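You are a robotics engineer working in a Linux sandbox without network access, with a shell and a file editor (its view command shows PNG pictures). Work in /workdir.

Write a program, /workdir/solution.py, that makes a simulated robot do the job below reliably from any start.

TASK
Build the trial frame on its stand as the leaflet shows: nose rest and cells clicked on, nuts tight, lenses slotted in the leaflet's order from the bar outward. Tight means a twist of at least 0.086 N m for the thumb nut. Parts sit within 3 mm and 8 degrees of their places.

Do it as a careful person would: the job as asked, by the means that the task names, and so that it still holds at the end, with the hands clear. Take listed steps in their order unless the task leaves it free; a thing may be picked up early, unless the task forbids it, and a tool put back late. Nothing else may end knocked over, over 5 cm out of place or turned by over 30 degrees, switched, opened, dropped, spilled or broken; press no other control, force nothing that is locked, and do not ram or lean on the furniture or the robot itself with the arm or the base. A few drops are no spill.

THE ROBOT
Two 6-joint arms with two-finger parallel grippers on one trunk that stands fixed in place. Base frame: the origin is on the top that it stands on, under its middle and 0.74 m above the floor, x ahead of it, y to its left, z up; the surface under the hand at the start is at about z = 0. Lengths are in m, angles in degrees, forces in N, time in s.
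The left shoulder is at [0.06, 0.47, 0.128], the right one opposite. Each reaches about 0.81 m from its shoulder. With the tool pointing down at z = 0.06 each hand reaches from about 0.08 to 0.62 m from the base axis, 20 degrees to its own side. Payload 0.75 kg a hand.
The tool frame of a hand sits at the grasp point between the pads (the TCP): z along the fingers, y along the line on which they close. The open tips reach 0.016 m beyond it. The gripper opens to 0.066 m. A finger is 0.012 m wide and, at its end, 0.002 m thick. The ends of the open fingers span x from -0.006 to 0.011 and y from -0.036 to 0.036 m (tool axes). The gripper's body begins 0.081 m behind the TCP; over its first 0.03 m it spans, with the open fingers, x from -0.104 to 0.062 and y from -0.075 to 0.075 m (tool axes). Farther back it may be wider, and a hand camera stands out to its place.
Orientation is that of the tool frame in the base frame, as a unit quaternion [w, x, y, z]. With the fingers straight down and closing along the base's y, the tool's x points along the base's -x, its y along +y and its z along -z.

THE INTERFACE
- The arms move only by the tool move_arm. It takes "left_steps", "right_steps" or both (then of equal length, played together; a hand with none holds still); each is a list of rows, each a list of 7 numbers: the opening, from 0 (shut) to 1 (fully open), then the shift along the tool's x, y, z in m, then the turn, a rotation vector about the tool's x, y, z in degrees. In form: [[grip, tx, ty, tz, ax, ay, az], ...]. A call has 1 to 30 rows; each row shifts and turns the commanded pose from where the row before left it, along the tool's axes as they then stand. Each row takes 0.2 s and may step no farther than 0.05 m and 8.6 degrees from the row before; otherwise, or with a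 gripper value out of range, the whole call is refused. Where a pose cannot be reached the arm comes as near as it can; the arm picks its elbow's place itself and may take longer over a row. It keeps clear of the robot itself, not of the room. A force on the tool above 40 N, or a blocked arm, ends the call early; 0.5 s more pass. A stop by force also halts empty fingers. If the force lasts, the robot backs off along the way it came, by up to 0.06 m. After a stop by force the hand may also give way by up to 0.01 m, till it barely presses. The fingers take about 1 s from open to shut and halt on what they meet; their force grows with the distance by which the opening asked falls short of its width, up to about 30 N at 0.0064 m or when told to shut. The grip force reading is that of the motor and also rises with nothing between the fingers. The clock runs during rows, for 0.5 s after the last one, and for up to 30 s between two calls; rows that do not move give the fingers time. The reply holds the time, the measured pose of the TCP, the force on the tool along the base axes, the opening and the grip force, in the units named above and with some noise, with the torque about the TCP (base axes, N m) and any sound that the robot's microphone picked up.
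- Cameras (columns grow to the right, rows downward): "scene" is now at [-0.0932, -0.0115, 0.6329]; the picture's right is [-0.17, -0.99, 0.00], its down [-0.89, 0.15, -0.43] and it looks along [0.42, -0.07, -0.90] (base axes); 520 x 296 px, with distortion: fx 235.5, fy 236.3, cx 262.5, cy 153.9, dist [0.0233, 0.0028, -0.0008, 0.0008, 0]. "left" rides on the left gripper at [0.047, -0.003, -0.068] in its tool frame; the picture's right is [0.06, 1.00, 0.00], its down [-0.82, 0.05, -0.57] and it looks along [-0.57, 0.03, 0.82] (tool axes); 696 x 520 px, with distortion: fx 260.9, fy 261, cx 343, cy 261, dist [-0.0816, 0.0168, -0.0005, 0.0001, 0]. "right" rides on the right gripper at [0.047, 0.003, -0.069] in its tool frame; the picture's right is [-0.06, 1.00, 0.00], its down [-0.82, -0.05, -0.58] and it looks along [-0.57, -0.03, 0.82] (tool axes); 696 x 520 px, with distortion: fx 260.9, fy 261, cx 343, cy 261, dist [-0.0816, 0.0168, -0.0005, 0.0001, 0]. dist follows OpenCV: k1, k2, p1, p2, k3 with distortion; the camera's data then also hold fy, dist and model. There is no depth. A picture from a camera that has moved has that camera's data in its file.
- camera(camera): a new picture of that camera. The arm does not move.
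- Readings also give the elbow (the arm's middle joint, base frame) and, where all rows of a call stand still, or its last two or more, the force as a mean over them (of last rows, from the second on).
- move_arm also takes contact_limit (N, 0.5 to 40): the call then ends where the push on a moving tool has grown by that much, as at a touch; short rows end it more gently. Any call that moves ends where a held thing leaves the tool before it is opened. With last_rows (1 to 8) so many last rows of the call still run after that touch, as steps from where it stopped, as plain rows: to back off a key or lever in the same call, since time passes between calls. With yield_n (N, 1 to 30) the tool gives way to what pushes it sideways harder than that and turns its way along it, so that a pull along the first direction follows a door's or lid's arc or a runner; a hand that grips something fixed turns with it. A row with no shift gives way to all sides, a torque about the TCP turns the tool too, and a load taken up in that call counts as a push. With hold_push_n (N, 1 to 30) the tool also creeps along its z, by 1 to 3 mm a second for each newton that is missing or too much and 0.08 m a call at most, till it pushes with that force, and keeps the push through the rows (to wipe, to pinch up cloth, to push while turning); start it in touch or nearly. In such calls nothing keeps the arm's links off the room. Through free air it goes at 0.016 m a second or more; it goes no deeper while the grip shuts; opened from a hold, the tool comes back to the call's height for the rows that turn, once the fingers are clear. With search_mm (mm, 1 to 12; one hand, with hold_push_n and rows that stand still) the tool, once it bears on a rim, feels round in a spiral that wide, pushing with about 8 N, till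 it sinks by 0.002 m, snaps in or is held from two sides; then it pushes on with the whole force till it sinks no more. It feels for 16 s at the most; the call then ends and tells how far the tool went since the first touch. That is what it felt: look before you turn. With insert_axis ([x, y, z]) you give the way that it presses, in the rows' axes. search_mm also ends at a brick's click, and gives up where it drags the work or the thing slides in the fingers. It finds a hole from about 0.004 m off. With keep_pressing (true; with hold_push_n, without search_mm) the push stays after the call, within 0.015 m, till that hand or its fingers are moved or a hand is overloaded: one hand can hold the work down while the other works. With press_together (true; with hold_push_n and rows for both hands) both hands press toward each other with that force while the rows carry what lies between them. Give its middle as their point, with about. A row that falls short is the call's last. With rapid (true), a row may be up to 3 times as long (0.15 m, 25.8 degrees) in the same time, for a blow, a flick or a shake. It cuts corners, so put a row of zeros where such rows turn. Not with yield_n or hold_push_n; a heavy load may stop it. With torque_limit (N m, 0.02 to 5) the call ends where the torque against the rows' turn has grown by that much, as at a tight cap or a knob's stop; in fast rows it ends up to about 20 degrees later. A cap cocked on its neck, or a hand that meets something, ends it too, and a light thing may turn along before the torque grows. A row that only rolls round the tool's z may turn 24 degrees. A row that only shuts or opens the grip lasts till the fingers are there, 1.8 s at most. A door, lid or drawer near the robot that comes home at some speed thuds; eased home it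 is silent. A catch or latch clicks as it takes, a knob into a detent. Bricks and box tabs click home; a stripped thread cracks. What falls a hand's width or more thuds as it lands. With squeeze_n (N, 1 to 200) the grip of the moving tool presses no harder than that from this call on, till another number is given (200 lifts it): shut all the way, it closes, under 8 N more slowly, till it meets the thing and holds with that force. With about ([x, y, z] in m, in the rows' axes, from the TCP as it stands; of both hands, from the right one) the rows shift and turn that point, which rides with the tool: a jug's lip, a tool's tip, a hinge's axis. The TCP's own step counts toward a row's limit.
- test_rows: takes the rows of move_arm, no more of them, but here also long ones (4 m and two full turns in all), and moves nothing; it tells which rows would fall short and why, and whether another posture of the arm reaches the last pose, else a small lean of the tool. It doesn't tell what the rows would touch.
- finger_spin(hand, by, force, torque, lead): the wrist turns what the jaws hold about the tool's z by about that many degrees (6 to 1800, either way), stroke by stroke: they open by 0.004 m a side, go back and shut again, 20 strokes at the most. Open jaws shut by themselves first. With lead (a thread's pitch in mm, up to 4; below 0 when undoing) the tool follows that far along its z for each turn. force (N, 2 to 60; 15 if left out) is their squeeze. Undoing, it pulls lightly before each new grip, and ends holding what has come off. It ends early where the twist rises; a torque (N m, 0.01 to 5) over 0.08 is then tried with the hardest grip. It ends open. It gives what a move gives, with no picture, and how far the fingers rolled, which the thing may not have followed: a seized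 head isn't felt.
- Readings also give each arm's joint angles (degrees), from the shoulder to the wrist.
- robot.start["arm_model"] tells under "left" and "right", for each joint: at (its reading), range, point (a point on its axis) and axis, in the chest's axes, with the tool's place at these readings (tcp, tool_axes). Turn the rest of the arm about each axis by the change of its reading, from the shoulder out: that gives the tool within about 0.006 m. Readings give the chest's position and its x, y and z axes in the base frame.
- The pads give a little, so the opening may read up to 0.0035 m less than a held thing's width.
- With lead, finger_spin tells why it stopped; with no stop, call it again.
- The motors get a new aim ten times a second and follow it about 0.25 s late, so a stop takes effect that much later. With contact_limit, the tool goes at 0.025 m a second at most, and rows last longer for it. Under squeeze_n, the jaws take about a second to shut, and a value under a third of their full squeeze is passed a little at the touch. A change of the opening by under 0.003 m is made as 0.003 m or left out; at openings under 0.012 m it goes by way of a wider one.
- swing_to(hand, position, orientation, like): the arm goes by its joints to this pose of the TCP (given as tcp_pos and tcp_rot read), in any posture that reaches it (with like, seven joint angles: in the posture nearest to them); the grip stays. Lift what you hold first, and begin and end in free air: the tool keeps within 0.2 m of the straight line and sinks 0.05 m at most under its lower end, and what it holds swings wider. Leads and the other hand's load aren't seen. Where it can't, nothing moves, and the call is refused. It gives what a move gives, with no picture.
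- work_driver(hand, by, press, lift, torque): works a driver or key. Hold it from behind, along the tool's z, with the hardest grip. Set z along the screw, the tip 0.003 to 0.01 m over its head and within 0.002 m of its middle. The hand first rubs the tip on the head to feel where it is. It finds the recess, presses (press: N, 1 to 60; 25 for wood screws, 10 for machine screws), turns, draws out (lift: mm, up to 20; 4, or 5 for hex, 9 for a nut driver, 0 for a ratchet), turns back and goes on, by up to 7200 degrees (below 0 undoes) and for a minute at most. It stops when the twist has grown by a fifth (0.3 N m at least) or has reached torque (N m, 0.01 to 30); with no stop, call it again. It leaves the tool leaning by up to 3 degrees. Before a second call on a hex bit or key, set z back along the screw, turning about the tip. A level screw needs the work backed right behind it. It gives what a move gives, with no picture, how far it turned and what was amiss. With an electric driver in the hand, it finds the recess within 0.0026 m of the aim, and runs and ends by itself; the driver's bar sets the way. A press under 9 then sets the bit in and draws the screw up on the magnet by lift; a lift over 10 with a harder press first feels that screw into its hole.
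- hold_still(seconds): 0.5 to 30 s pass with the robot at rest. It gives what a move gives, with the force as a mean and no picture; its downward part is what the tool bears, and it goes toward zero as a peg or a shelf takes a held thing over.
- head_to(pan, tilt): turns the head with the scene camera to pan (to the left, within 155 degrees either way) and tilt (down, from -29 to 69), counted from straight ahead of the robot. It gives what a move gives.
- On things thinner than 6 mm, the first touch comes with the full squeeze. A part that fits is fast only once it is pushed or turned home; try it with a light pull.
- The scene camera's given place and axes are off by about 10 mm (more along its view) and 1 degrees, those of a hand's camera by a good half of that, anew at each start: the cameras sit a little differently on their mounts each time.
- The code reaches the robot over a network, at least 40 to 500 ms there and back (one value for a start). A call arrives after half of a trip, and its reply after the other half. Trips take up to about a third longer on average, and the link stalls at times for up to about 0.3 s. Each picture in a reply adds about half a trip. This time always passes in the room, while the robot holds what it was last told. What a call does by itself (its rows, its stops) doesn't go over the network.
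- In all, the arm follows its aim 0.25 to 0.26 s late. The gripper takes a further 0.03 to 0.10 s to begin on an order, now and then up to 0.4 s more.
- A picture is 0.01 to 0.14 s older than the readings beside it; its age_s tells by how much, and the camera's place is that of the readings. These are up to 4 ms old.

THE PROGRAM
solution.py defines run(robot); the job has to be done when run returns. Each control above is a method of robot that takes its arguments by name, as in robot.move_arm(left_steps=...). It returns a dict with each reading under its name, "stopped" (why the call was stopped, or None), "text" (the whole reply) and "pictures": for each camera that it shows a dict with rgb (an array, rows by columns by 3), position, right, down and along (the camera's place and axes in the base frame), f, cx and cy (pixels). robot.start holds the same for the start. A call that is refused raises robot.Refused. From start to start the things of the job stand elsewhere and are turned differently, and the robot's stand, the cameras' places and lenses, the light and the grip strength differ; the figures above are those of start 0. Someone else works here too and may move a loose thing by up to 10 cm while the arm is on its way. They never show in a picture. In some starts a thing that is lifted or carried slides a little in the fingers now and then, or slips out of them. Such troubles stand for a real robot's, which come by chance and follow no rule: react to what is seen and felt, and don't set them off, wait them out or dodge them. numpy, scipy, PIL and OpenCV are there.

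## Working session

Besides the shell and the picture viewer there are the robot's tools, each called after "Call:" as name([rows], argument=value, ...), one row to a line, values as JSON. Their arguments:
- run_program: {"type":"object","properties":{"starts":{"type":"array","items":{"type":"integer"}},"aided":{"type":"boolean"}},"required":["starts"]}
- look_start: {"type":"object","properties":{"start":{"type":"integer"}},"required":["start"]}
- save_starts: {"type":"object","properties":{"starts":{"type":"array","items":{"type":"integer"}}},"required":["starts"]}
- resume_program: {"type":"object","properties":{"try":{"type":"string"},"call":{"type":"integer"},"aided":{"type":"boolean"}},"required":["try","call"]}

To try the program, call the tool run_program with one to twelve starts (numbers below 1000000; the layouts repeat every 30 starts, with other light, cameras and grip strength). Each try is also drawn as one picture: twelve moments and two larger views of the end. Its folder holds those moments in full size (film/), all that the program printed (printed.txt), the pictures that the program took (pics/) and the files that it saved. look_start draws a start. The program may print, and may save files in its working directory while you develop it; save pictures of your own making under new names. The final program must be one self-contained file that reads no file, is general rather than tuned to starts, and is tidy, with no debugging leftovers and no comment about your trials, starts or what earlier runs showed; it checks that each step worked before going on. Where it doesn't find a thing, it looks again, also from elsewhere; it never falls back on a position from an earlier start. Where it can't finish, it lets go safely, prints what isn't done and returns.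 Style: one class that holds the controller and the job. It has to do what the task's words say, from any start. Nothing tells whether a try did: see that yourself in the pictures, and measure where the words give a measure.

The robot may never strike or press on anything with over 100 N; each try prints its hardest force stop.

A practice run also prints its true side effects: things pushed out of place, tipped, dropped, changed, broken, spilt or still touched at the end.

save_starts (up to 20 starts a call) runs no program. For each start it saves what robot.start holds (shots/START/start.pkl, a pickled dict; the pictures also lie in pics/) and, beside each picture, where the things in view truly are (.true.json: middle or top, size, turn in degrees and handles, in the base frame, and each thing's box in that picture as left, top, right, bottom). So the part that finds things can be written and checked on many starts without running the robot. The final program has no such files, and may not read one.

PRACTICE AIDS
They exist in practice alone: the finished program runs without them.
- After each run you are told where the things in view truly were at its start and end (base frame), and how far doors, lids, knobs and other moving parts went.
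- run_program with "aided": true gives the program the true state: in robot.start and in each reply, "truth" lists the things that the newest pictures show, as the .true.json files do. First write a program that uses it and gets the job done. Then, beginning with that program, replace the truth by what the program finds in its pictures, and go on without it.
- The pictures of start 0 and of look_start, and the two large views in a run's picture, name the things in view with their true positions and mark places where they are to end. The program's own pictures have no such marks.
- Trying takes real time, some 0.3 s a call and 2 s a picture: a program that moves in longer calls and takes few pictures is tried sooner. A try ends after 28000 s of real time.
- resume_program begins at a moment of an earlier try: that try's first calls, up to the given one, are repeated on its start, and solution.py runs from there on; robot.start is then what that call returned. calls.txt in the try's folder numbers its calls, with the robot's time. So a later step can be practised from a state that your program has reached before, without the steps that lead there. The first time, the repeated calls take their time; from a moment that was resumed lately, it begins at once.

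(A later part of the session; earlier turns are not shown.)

```bash
cd /workdir && ls -la . src
```

```text
.:
total 124
drwxr-xr-x  8 agent agent  4096 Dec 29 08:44 .
drwxr-xr-x 22 root  root   4096 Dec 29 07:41 ..
-rw-r--r--  1 agent agent 11158 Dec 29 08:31 calib.py
-rw-r--r--  1 agent agent  3650 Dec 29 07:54 ctl.py
-rw-r--r--  1 agent agent  4615 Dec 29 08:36 dev.py
-rw-r--r--  1 agent agent   450 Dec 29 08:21 exp1.py
-rw-r--r--  1 agent agent  2885 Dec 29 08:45 exp2.py
-rw-r--r--  1 agent agent  1583 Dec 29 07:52 lib.py
drwxr-xr-x  2 agent agent  4096 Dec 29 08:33 my
drwxr-xr-x  2 agent agent  4096 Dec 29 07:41 pics
drwxr-xr-x 15 agent agent  4096 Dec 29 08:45 runs
drwxr-xr-x 40 agent agent  4096 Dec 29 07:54 shots
-rw-r--r--  1 agent agent 14838 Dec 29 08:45 solution.py
drwxr-xr-x  2 agent agent  4096 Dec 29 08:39 src
drwxr-xr-x  3 agent agent  4096 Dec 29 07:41 start0
-rw-r--r--  1 agent agent   640 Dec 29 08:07 t1.py
-rw-r--r--  1 agent agent   702 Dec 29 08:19 t2.py
-rw-r--r--  1 agent agent  2128 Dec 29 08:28 t3.py
-rw-r--r--  1 agent agent  1799 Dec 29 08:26 t4.py
-rw-r--r--  1 agent agent  1248 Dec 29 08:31 t5.py
-rw-r--r--  1 agent agent   733 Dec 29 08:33 t6.py
-rw-r--r--  1 agent agent  1640 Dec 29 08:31 t7.py
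-rw-r--r--  1 agent agent  1094 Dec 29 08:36 t8.py
-rw-r--r--  1 agent agent   445 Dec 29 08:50 t9.py

src:
total 40
drwxr-xr-x 2 agent agent  4096 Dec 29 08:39 .
drwxr-xr-x 8 agent agent  4096 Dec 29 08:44 ..
-rw-r--r-- 1 agent agent  8043 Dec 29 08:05 a_geom.py
-rw-r--r-- 1 agent agent  5136 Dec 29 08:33 b_models.py
-rw-r--r-- 1 agent agent 10194 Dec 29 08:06 c_vision.py
-rw-r--r-- 1 agent agent  3910 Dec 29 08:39 d_arms.py
```

```bash
cd /workdir && cat src/a_geom.py src/b_models.py
```

```text
import itertools
import math

import cv2
import numpy as np
from scipy.optimize import least_squares
from scipy.spatial import ConvexHull
from scipy.spatial.transform import Rotation

# ---------------------------------------------------------------------------
# Rigid motions. Lengths are in millimetres and angles in degrees throughout.
# ---------------------------------------------------------------------------

EX, EY, EZ = np.eye(3)
RAD = math.pi / 180


def unit(v):
    v = np.asarray(v, float)
    return v / np.maximum(np.linalg.norm(v, axis=-1, keepdims=True), 1e-12)


def rot(v):
    """Rotation matrix of a rotation vector."""
    return cv2.Rodrigues(np.asarray(v, float) * RAD)[0]


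def rotvec(matrix):
    return Rotation.from_matrix(matrix[:3, :3]).as_rotvec(degrees=True)


def pose(p=(0, 0, 0), turn=(0, 0, 0)):
    """4 x 4 pose from a position and a rotation vector or matrix."""
    out = np.eye(4)
    out[:3, :3] = rot(turn) if np.ndim(turn) == 1 else turn
    out[:3, 3] = p
    return out


def inv(a):
    return pose(-a[:3, :3].T @ a[:3, 3], a[:3, :3].T)


def carry(a, points):
    return np.asarray(points, float) @ a[:3, :3].T + a[:3, 3]


def twist(a):
    """Shift and rotation vector of a pose, as six numbers."""
    return np.r_[a[:3, 3], rotvec(a)]


def nudge(a, step):
    """A pose shifted and turned about its own origin, along the outer axes."""
    return pose(a[:3, 3] + step[:3], rot(step[3:]) @ a[:3, :3])


def gap(a, b):
    """The step that nudges pose b onto pose a."""
    return np.r_[a[:3, 3] - b[:3, 3], rotvec(a[:3, :3] @ b[:3, :3].T)]


def lifted(a, dz):
    return pose((0, 0, dz)) @ a


def yaw_of(a):
    return math.degrees(math.atan2(a[1, 0], a[0, 0]))


def angle_between(a, b):
    return math.degrees(math.acos(np.clip(unit(a) @ unit(b), -1, 1)))


def wrap(angle):
    return (angle + 180) % 360 - 180


# ---------------------------------------------------------------------------
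# Shapes: unions of convex solids, with sample points along their edges.
# ---------------------------------------------------------------------------

def box(x, y, z):
    return np.array(list(itertools.product(x, y, z)), float)


def prism(outline, span, axis=2):
    """Convex outline drawn out along an axis; the outline keeps the other axes' order."""
    return np.vstack([np.insert(np.asarray(outline, float), axis, s, axis=1) for s in span])


def circle(radius, centre=(0, 0), count=24):
    a = np.arange(count) * 2 * math.pi / count
    return np.c_[np.cos(a), np.sin(a)] * radius + centre


def ring(inner, outer, span, axis=2, centre=(0, 0), count=24):
    a, b = circle(inner, centre, count), circle(outer, centre, count)
    return [prism([a[i - 1], a[i], b[i], b[i - 1]], span, axis) for i in range(count)]


def plate(half_x, half_y, radius, height):
    corners = box((radius - half_x, half_x - radius), (radius - half_y, half_y - radius), (0,))
    return prism(np.vstack([circle(radius, c[:2], 16) for c in corners]), (0, height))


def mirrored(solids, axis=0):
    flip = np.ones(3)
    flip[axis] = -1
    return list(solids) + [s * flip for s in solids]


class Shape:
    """A rigid thing made of convex solids, given as {material: [corner points, ...]}."""

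    def __init__(self, parts, spacing=0.8):
        self.solids = [s for group in parts.values() for s in group]
        materials = [m for m, group in parts.items() for _ in group]
        hulls = [ConvexHull(s) for s in self.solids]
        faces = [np.unique(h.equations.round(6) + 0.0, axis=0) for h in hulls]
        self.planes = np.zeros((len(faces), max(map(len, faces)), 4))
        self.planes[:, :, 3] = -1e6
        for k, f in enumerate(faces):
            self.planes[k, :len(f)] = f
        self.low = np.array([s.min(0) for s in self.solids])
        self.high = np.array([s.max(0) for s in self.solids])
        self.corners = np.vstack(self.solids)
        self.hull = self.corners[ConvexHull(self.corners).vertices]
        self.middle = (self.low.min(0) + self.high.max(0)) / 2
        self.radius = np.linalg.norm(self.hull - self.middle, axis=1).max()
        self.spacing = spacing
        self._sample_edges(hulls, materials)

    def _sample_edges(self, hulls, materials):
        rows, first = [], 0
        for hull, material in zip(hulls, materials):
            centre = hull.points.mean(0)
            for f, (corners, others) in enumerate(zip(hull.simplices, hull.neighbors)):
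                for k, g in enumerate(others):
                    n1, n2 = hull.equations[f, :3], hull.equations[g, :3]
                    if g < f or n1 @ n2 > 0.9999:
                        continue
                    i, j = np.delete(corners, k)
                    length = np.linalg.norm(hull.points[j] - hull.points[i])
                    count = max(1, round(length / self.spacing))
                    rows += [(first + i, first + j, (s + 0.5) / count, length / count,
                              *n1, *n2, *centre, MATERIALS.index(material)) for s in range(count)]
            first += len(hull.points)
        rows = np.array(rows)
        a, b = self.corners[rows[:, 0].astype(int)], self.corners[rows[:, 1].astype(int)]
        point, tangent = a + (b - a) * rows[:, 2:3], unit(b - a)
        n1, n2 = rows[:, 4:7], rows[:, 7:10]
        # Directions that lead away from the edge along each of its two faces.
        t1 = -unit(n2 - n1 * np.sum(n1 * n2, 1, keepdims=True))
        t2 = -unit(n1 - n2 * np.sum(n1 * n2, 1, keepdims=True))
        open1 = ~self.contains(point + 0.03 * n1 + 0.15 * t1)
        open2 = ~self.contains(point + 0.03 * n2 + 0.15 * t2)
        crease = self.contains(point + 0.1 * (n1 + n2)) & (open1 ^ open2)
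        keep = (open1 & open2) | crease
        n1 = np.where((crease & open2)[:, None], n2, n1)
        n2 = np.where(crease[:, None], n1, n2)
        self.source = rows[keep, :3]
        self.point, self.tangent, self.n1, self.n2 = point[keep], tangent[keep], n1[keep], n2[keep]
        self.inward = unit(t1 + t2)[keep]
        self.length = rows[keep, 3]
        self.smooth = (~crease & (np.sum(n1 * n2, 1) > 0.9))[keep]
        self.material = rows[keep, 13].astype(int)
        self.rank = np.arange(keep.sum()) * 0.6180339887 % 1

    def depth(self, points, reach=0.0):
        """How far each point is inside the shape (negative outside, down to -reach)."""
        out = np.full(len(points), -reach - 1e-6)
        near = np.flatnonzero(np.all((points > self.low.min(0) - reach)
                                     & (points < self.high.max(0) + reach), 1))
        p = points[near, None]
        i, k = np.nonzero(np.all((p > self.low - reach) & (p < self.high + reach), 2))
        planes = self.planes[k]
        inside = -(np.einsum('nfk,nk->nf', planes[:, :, :3], points[near[i]]) + planes[:, :, 3]).max(1)
        np.maximum.at(out, near[i], inside)
        return out

    def contains(self, points):
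        return self.depth(points) > 0

    def hides(self, eye, points, slack=0.3):
        """Which of the points the shape hides from the eye."""
        hidden = np.zeros(len(points), bool)
        ray = points - eye
        far = np.linalg.norm(ray, axis=1)
        ray /= far[:, None]
        centre = (self.low + self.high) / 2 - eye
        radius = np.linalg.norm(self.high - self.low, axis=1) / 2
        along = ray @ centre.T
        i, k = np.nonzero((np.sum(centre ** 2, 1) - along ** 2 < radius ** 2)
                          & (along - radius < far[:, None]))
        planes = self.planes[k]
        slope = np.einsum('nfk,nk->nf', planes[:, :, :3], ray[i])
        slope[np.abs(slope) < 1e-9] = 1e-9
        cross = -(self.planes @ np.r_[eye, 1] + 0.05)[k] / slope
        enter = np.where(slope < 0, cross, 0).max(1)
        leave = np.where(slope > 0, cross, np.inf).min(1)
        hidden[i[(enter < leave) & (enter < far[i] - slack)]] = True
        return hidden


MATERIALS = ['steel', 'teal', 'wood', 'dark', 'orange', 'brass', 'pale',
             'red', 'blue', 'yellow', 'green', 'white', 'black']
# ---------------------------------------------------------------------------
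# The things of the job. In each, x runs along the bar, z is up and the front
# is toward -y, as they stand in the finished frame.
# ---------------------------------------------------------------------------

def moved(solids, by):
    return [s + np.array(by, float) for s in solids]


def wall(span, foot, top, heights, axis=0):
    """A wall drawn out along an axis that narrows from its foot to its top."""
    low, knee, high = heights
    return prism([(foot[0], low), (foot[1], low), (foot[1], knee), (top[1], high),
                  (top[0], high), (foot[0], knee)], span, axis)


def stand_solids():
    side = wall((60.3, 78.3), (5.5, 8.4), (6.6, 8.4), (64, 70, 72))
    front = [box((60.3, 81.6), (-8.4, 8.4), (8, 64)), *mirrored([side], 1),
             wall((-8.4, 8.4), (78.7, 81.6), (79.7, 81.6), (64, 70, 72), 1)]
    rear = [box((-7.8, 7.8), (-4.9, 4.9), (8, 76.3)),
            *mirrored([wall((-4.9, 4.9), (5.2, 7.8), (6.1, 7.8), (76.3, 80.5, 82.3), 1)])]
    return {'teal': [plate(91.7, 79.7, 9.8, 8)]
            + mirrored(moved(front, (0, -30, 0)) + moved(rear, (70, 50, 0)))}


def parts_board_solids():
    posts = [box((48.2, 61.8), (y - 4.7, y + 4.7), (8, 70)) for y in (12, 78)]
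    posts.append(box((60.2, 71.8), (-76.7, -67.3), (8, 54.3)))
    rest = [box((-7.9, 7.9), (75.1, 84.9), (8, 42)), *mirrored([box((5.6, 7.9), (75.1, 84.9), (42, 48))]),
            prism(circle(5.9), (8, 43)), prism(circle(1.7, count=8), (43, 46.5))]
    return {'wood': [plate(99.65, 99.65, 7.7, 8)],
            'steel': posts + moved(rest, (-42, -65, 0)) + moved(rest, (-80, -65, 0))}


def lens_board_solids():
    holder = mirrored([box((-21.5, 21.5), (2.7, 4.9), (8, 24.2))], 1)
    holder += mirrored([box((20.3, 21.5), (-2.7, 2.7), (8, 24.2))])
    rest = [box((-4.8, 4.8), (-8.4, 8.4), (8, 20)), *mirrored([box((-4.8, 4.8), (6, 8.4), (20, 24))], 1)]
    holders = [s for x in (-62, 0, 62) for y in (-8, -68) for s in moved(holder, (x, y, 0))]
    return {'wood': [plate(99.65, 99.65, 7.7, 8)], 'steel': holders + mirrored(moved(rest, (55, 62, 0)))}


def bar_solids():
    stud = np.vstack([prism(circle(1.9, (70, 0), 16), (0, 8.8)), prism(circle(0.6, (70, 0), 16), (11,))])
    ribs = [box((x - 0.4, x + 0.4), (-4.8, 4.8), (0, 2.2)) for x in (7.9, 21.8, 42)]
    return {'dark': [box((-77.8, 77.8), (-4.9, 4.9), (-11.8, 0))], 'steel': mirrored([stud] + ribs)}


def clip_solids(half):
    return [box((-half, half), (-8.35, 8.35), (0, 4)), *mirrored([box((-half, half), (5.5, 8.35), (-11, 0))], 1)]


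def cell_solids():
    jaw = [box((19.9, 22.9), (-31.3, -9), (-45, -33.1))]
    floor = [box((-8.2, 8.2), (-31.3, -9), (-58, -55.2))]
    for y in (-8.9, -15.9, -22.9, -29.9):
        jaw.append(wall((15.5, 19.9), (y - 1.4, y + 1.4), (y - 0.2, y + 0.2), (-45, -33.5, -31.2)))
        floor.append(wall((-6.6, 6.6), (y - 1.4, y + 1.4), (y - 0.2, y + 0.2), (-55.2, -53, -50.5)))
    hoop = ring(17, 23.3, (-9, -5.7), 1, (0, -35.7)) + [box((-7.8, 7.8), (-9, -5.7), (-14.5, -9))]
    return {'steel': clip_solids(7.8) + hoop + mirrored(jaw) + floor}


def nose_rest_solids():
    pad = carry(pose((5.85, 0, -33.3), (0, -30, 0)), box((-1.3, 1.3), (6.3, 19.6), (-7.6, 7.6)))
    return {'orange': clip_solids(5.9) + [prism(circle(5.15), (4, 11.8))],
            'steel': [box((-2.9, 2.9), (6, 9.3), (-27, -8.6))], 'pale': mirrored([pad])}


def side_arm_solids():
    hook = carry(pose((0, 115.3, -9), (-46.5, 0, 0)), box((-2.85, 2.85), (-23, 23), (-3.8, 3.8)))
    return {'steel': ring(2.8, 6.5, (0, 3), count=16) + [box((-2.4, 2.4), (5, 23.5), (0, 3))],
            'dark': [box((-4.4, 4.4), (22.6, 99), (0.2, 9.6)), hook]}


def nut_solids():
    return {'brass': ring(2.35, 7.8, (3, 12)) + ring(2.35, 5.5, (0, 3))}


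def lens_solids(colour):
    return {colour: ring(13.6, 18.85, (-1.35, 1.35), 1, count=32) + [box((-6.7, 6.7), (-1.35, 1.35), (17, 40.6))]}


def finger_solids():
    """The finger on the +y side of a shut hand, in the tool's frame."""
    def piece(*outline):
        return np.array([(x, y, z) for x, z in outline for y in (
            0.111 * (16 - z) - 0.33, np.interp(z, (-42, -35.5, 16), (25.5, 21.7, 1.7)))])

    bulge = [(19.43 + 7.75 * math.cos(a * RAD), -49.63 + 7.75 * math.sin(a * RAD))
             for a in (45, 25, 5, -15, -35, -55, -72)]
    front, back = [(8.23, 16), (11.93, -1), (19.42, -35.5)], [(-1.47, 16), (-7.97, -1), (-21.1, -35.5)]
    hole = [(2.07, -1), (8.58, -35.5), (9.89, -42.4), (18.86, -51.9), (20.2, -52.6), (17.63, -54.7),
            (-18.45, -54.7), (-11.1, -35.5)]
    neck, heel, toe = (18.9, -38), (-19.5, -58.1), (18.85, -58.1)
    return [piece(*front[:2], *back[:2]), piece(*front[1:], *hole[:2]), piece(front[2], neck, *hole[1:3]),
            piece(neck, *bulge[:4], *hole[2:4]), piece(*bulge[3:], toe, *hole[3:5]), piece(toe, *hole[4:6]),
            piece(toe, heel, *hole[5:7]), piece(*back[1:], hole[0], hole[7]),
            piece(back[2], (-26.1, -48.6), (-26.9, -52), (-26.7, -54.6), heel, *hole[6:]),
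            box((-19.5, 18.85), (7.9, 25.5), (-70.15, -58.1))]
```

```bash
cd /workdir && cat src/c_vision.py src/d_arms.py
```

```text
# ---------------------------------------------------------------------------
# Pictures, and the fitting of shapes to the edges seen in them.
# ---------------------------------------------------------------------------

# Direction of each paint in the plane of log colour ratios, the leeway of that
# direction, and the least and most strength of the colour.
PAINTS = {'teal': (161, 14, 0.22, 9), 'wood': (9, 14, 0.16, 0.85), 'orange': (-7, 12, 0.6, 9),
          'brass': (16, 7, 0.72, 9), 'red': (-25, 16, 0.35, 9), 'blue': (186, 13, 0.3, 9),
          'yellow': (16, 9, 0.72, 9), 'green': (110, 38, 0.17, 9)}


def ramp(x, low, high):
    return np.clip((x - low) / (high - low), 0, 1)


class View:
    """One picture of a hand camera, with the maps that the fitting needs."""

    def __init__(self, picture, white=None):
        self.rgb = np.asarray(picture['rgb'])
        self.height, self.width = self.rgb.shape[:2]
        self.focal = np.array([picture['f'], picture.get('fy', picture['f'])])
        self.centre = np.array([picture['cx'], picture['cy']])
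        self.dist = np.array(picture.get('dist', np.zeros(5)), float)
        axes = np.array([picture['right'], picture['down'], picture['along']], float).T
        self.reported = pose(np.array(picture['position']) * 1000, Rotation.from_matrix(axes).as_matrix())
        self.pose = self.reported
        image = cv2.GaussianBlur(self.rgb.astype(np.float32), (0, 0), 0.6)
        self.white = self._grey_level(image) if white is None else white
        image *= (130 / self.white).astype(np.float32)
        self.image = image
        grey = image.mean(2, keepdims=True)
        vivid = grey + 1.6 * (image - grey)
        self.slope_x = cv2.Scharr(vivid, -1, 1, 0, scale=1 / 32)
        self.slope_y = cv2.Scharr(vivid, -1, 0, 1, scale=1 / 32)
        self.grey = grey[..., 0]
        warm, green = self._ratios(image)
        self.hue = np.degrees(np.arctan2(green, warm))
        self.strength = np.hypot(warm, green)
        self._paints = {}

    @staticmethod
    def _ratios(image):
        r, g, b = np.moveaxis(np.log(image + 8), -1, 0)
        return r - b, g - (r + b) / 2

    def _grey_level(self, image):
        """The colour of the grey bench top."""
        pixels = image[::4, ::4].reshape(-1, 3)
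        warm, green = self._ratios(pixels)
        lit, middle = pixels.mean(1) > 60, np.array([0.0, 0.04])
        for reach in (0.25, 0.15, 0.08):
            near = lit & (np.hypot(warm - middle[0], green - middle[1]) < reach)
            if near.sum() < 50:
                return np.full(3, 140.0)
            middle = np.median(warm[near]), np.median(green[near])
        return np.median(pixels[near], 0)

    def paint(self, name):
        """For each pixel, how well it agrees with a material (0 to 1)."""
        if name not in self._paints:
            if name in PAINTS:
                hue, leeway, least, most = PAINTS[name]
                out = (ramp(np.abs(wrap(self.hue - hue)), 1.5 * leeway, 0.7 * leeway)
                       * ramp(self.strength, 0.6 * least, 1.2 * least)
                       * ramp(self.strength, 1.2 * most, 0.9 * most))
            elif name in ('dark', 'black'):
                out = ramp(self.grey, 105, 65) * ramp(self.strength, 0.6, 0.35)
            elif name in ('pale', 'white'):
                out = ramp(self.grey, 50, 90) * ramp(self.strength, 0.42, 0.25)
            else:
                out = ramp(self.strength, 0.7, 0.3)
            self._paints[name] = out.astype(np.float32)
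        return self._paints[name]

    def project(self, points):
        """Pixels of points that are given in the camera's frame."""
        z = np.maximum(points[..., 2], 5.0)
        x, y = np.clip(points[..., 0] / z, -3, 3), np.clip(points[..., 1] / z, -3, 3)
        k1, k2, p1, p2, k3 = self.dist
        r2 = x * x + y * y
        gain = 1 + r2 * (k1 + r2 * (k2 + r2 * k3))
        return np.stack([x * gain + 2 * p1 * x * y + p2 * (r2 + 2 * x * x),
                         y * gain + 2 * p2 * x * y + p1 * (r2 + 2 * y * y)], -1) * self.focal + self.centre

    def pixels(self, points):
        """Pixels of points that are given in the room's frame."""
        return self.project(carry(inv(self.pose), points))

    def rays(self, pixels):
        """Directions, in the room's frame, in which the pixels look."""
        lens = np.array([[self.focal[0], 0, self.centre[0]], [0, self.focal[1], self.centre[1]], [0, 0, 1]])
        flat = cv2.undistortPointsIter(np.asarray(pixels, float).reshape(-1, 1, 2), lens, self.dist, None, None,
                                       (cv2.TERM_CRITERIA_COUNT, 20, 0)).reshape(-1, 2)
        return unit(np.c_[flat, np.ones(len(flat))]) @ self.pose[:3, :3].T

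    def on_level(self, pixels, z):
        """Where the pixels' rays meet a level plane; rays that do not sink end far away."""
        rays, eye = self.rays(pixels), self.pose[:3, 3]
        return eye + rays * ((z - eye[2]) / np.minimum(rays[:, 2], -0.02))[:, None]

    def inside(self, pixels, margin=4):
        return np.all((pixels > margin) & (pixels < (self.width - margin, self.height - margin)), -1)

    @staticmethod
    def sample(image, pixels):
        pixels = np.ascontiguousarray(pixels, np.float32)
        if pixels.size == 0:
            return np.zeros(pixels.shape[:-1] + image.shape[2:], np.float32)
        flat = pixels.reshape(-1, pixels.shape[-2], 2)
        out = np.concatenate([cv2.remap(image, flat[i:i + 30000], None, cv2.INTER_LINEAR,
                                        borderMode=cv2.BORDER_REPLICATE) for i in range(0, len(flat), 30000)])
        return out.reshape(pixels.shape[:-1] + image.shape[2:])


class Outline:
    """The edge points of a shape that a view should show, and the edges found near them."""

    def __init__(self, view, shape, place, others=(), step=3.0):
        """place, and the places in others, are poses in the camera's frame."""
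        self.view = view
        eye = inv(place)[:3, 3]
        sight = eye - shape.point
        front1, front2 = np.sum(shape.n1 * sight, 1) > 0, np.sum(shape.n2 * sight, 1) > 0
        rim = front1 ^ front2
        k = np.flatnonzero(rim | (front1 & front2 & ~shape.smooth))
        seen = carry(place, shape.point[k])
        pixel = view.project(seen)
        along = (view.project(seen + 0.1 * shape.tangent[k] @ place[:3, :3].T) - pixel) * 10
        scale = np.linalg.norm(along, axis=1)
        keep = (shape.rank[k] < scale * shape.length[k] / step) & view.inside(pixel) & (seen[:, 2] > 15)
        k, seen, pixel, along = k[keep], seen[keep], pixel[keep], along[keep]
        keep = ~shape.hides(eye, shape.point[k])
        k, seen, pixel, along = k[keep], seen[keep], pixel[keep], along[keep]
        normal = unit(along)[:, ::-1] * (1, -1)
        inward = view.project(seen + 0.1 * shape.inward[k] @ place[:3, :3].T) - pixel
        normal *= np.where(np.sum(normal * inward, 1) > 0, -1, 1)[:, None]
        keep = np.ones(len(k), bool)
        for other, where in others:
            back = inv(where)
            keep[keep] = ~other.hides(back[:3, 3], carry(back, seen[keep]))
        keep &= view.sample(view.blind, pixel) < 0.5
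        self.index = k[keep]
        self.point, self.pixel, self.normal = shape.point[self.index], pixel[keep], normal[keep]
        self.rim, self.material = rim[self.index], shape.material[self.index]

    def search(self, reach, count=5):
        """Look across each edge point for the strongest steps in the picture."""
        view, step = self.view, 0.5 if reach < 12 else 1.0
        s = np.arange(-reach - step, reach + 1.5 * step, step)
        n = self.normal[:, None].astype(np.float32)
        at = self.pixel[:, None] + s[None, :, None] * n
        gx, gy = view.sample(view.slope_x, at), view.sample(view.slope_y, at)
        across = np.sum((gx * n[..., :1] + gy * n[..., 1:]) ** 2, 2)
        askew = np.sum(gx ** 2 + gy ** 2, 2) - across
        size = np.sqrt(across)
        left, mid, right = size[:, :-2], size[:, 1:-1], size[:, 2:]
        at = at[:, 1:-1]
        contrast = np.sqrt(np.maximum(across - 2 * askew, 0))[:, 1:-1] / (view.sample(view.grey, at) + 50)
        weight = contrast ** 2 / (contrast ** 2 + 0.045 ** 2) * ((mid >= left) & (mid > right))
        weight *= view.sample(view.blind, at) < 0.5
        for m in np.unique(self.material):
            rows = self.material == m
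            paint = view.paint(MATERIALS[m])
            inner = view.sample(paint, at[rows] - 1.6 * n[rows])
            outer = view.sample(paint, at[rows] + 1.6 * n[rows])
            agrees = np.where(self.rim[rows, None], inner, np.sqrt(inner * outer))
            weight[rows] *= 0.08 + 0.92 * agrees
        offset = s[1:-1] + step * np.clip((left - right) / (2 * (left + right - 2 * mid) - 1e-6), -0.5, 0.5)
        best = np.argsort(-weight, 1)[:, :count]
        self.offset = np.take_along_axis(offset, best, 1)
        self.weight = np.take_along_axis(weight, best, 1)
        return self

    def shift(self, place):
        """How far the edge points move across their edges when the shape takes another place."""
        return np.sum((self.view.project(carry(place, self.point)) - self.pixel) * self.normal, 1)

    def support(self, shift=0.0, blur=1.0):
        """For each edge point, how well the picture bears it out (0 to 1)."""
        miss = self.offset - np.reshape(shift, (-1, 1))
        return (self.weight * np.exp(-0.5 * (miss / blur) ** 2)).max(1)


def settle(offset, weight, jacobian, x, mean, stiffness, blurs, noise=1.2):
    """Move x till the edge points lie on the edges found; gives x and the edges' information."""
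    information = np.zeros((len(x), len(x)))
    for blur in blurs:
        miss = offset - (jacobian @ x)[:, None]
        share = weight * np.exp(-0.5 * (miss / blur) ** 2)
        share /= share.sum(1, keepdims=True) + 0.15
        pull = share.sum(1) / max(noise, blur) ** 2
        information = jacobian.T @ (jacobian * pull[:, None])
        force = jacobian.T @ (np.sum(share * miss, 1) / max(noise, blur) ** 2)
        x = x + np.linalg.solve(information + stiffness, force - stiffness @ (x - mean))
    return x, information
# ---------------------------------------------------------------------------
# The arms: six joints each, and the errors by which they differ from their readings.
# ---------------------------------------------------------------------------

SIDE = {'left': 1, 'right': -1}
UPPER, BEND, FORE, TOOL = 305.94, 11.25, 299.87, 199.82
LOWEST = np.array([-172, -100, 16, -150, 12, -172])
HIGHEST = np.array([172, 68, 172, 150, 123, 172])
# Spread of: joint offsets, sag of shoulder and elbow, the base's pose, link lengths, the tool's pose.
ERROR_SPREAD = np.array([1, 1.5, 1.5, 2.5, 2.5, 2.5, 0.5, 0.5, 9, 9, 5, 0.5, 0.5, 0.5, 1.5, 1.5,
                         0.7, 0.7, 0.7, 0.2, 0.2, 0.2])
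EXACT = np.zeros(len(ERROR_SPREAD))


def turn_y(angle, p=(0, 0, 0)):
    c, s = math.cos(angle * RAD), math.sin(angle * RAD)
    return np.array([[c, 0, s, p[0]], [0, 1, 0, p[1]], [-s, 0, c, p[2]], [0, 0, 0, 1]])


def turn_z(angle, p=(0, 0, 0)):
    c, s = math.cos(angle * RAD), math.sin(angle * RAD)
    return np.array([[c, -s, 0, p[0]], [s, c, 0, p[1]], [0, 0, 1, p[2]], [0, 0, 0, 1]])


def leverage(q):
    """How gravity loads the shoulder and the elbow."""
    fore = math.sin((q[1] + q[2]) * RAD)
    return np.array([math.sin((q[1] + BEND) * RAD) + 0.6 * fore, fore]) - (1.0, 0.9)


def arm_base(hand, errors):
    return pose(errors[8:11] + (60, 470 * SIDE[hand], 128), errors[11:14])


def links(hand, q, errors=EXACT):
    """Frames of the six joints and of the tool."""
    q = q + errors[:6]
    q[1:3] += errors[6:8] * leverage(q)
    side, frames = -SIDE[hand], [arm_base(hand, errors)]
    for step in (turn_z(side * q[0]), turn_y(q[1] + BEND), turn_y(q[2] - BEND, (0, 0, UPPER + errors[14])),
                 turn_z(side * q[3], (0, 0, FORE + errors[15])), turn_y(q[4]), turn_z(side * q[5]),
                 pose(errors[16:19] + (0, 0, TOOL), errors[19:22])):
        frames.append(frames[-1] @ step)
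    return frames[1:]


def joints_for(hand, tool, errors=EXACT):
    """Joint readings that put the tool there; out of reach, the elbow comes out straight."""
    flange = inv(arm_base(hand, errors)) @ tool @ inv(pose(errors[16:19] + (0, 0, TOOL), errors[19:22]))
    x, y, z = flange[:3, 3]
    upper, fore = UPPER + errors[14], FORE + errors[15]
    elbow = math.acos(min(1, max(-1, (x * x + y * y + z * z - upper ** 2 - fore ** 2) / (2 * upper * fore))))
    lift = math.atan2(math.hypot(x, y), z) - math.atan2(fore * math.sin(elbow), upper + fore * math.cos(elbow))
    heading = math.atan2(y, x)
    w = (turn_z(heading / RAD) @ turn_y((lift + elbow) / RAD)).T @ flange
    side = -SIDE[hand]
    q = np.array([side * heading, lift, elbow, side * math.atan2(w[1, 2], w[0, 2]),
                  math.acos(min(1, max(-1, w[2, 2]))), side * math.atan2(w[2, 1], -w[2, 0])]) / RAD
    q[1:3] += (-BEND, BEND)
    q[1:3] -= errors[6:8] * leverage(q)
    return q - errors[:6]


def slack(q):
    """How far the joints are from their nearest limit."""
    return min((q - LOWEST).min(), (HIGHEST - q).min())


def adjoint(a):
    """Carries a small motion (shift, turn) from the frame a into the frame that a is given in."""
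    out = np.zeros((6, 6))
    out[:3, :3] = out[3:, 3:] = a[:3, :3]
    out[:3, 3:] = np.cross(a[:3, 3], a[:3, :3].T).T * RAD
    return out


def error_jacobian(hand, q, errors):
    """The tool's motion, in the room's frame, for each of the arm's errors."""
    frames = links(hand, q, errors)
    moves = [adjoint(f) for f in frames]
    axes = np.array([m[:, 4] if k in (1, 2, 4) else -SIDE[hand] * m[:, 5] for k, m in enumerate(moves[:6])]).T
    return np.c_[axes, axes[:, 1:3] * leverage(q), adjoint(pose(frames[0][:3, 3])),
                 moves[1][:, 2], moves[2][:, 2], moves[6]]


def tool_reading(reply, hand):
    w, x, y, z = reply[hand + '_tcp_rot']
    return pose(np.array(reply[hand + '_tcp_pos']) * 1000, Rotation.from_quat((x, y, z, w)).as_matrix())
```

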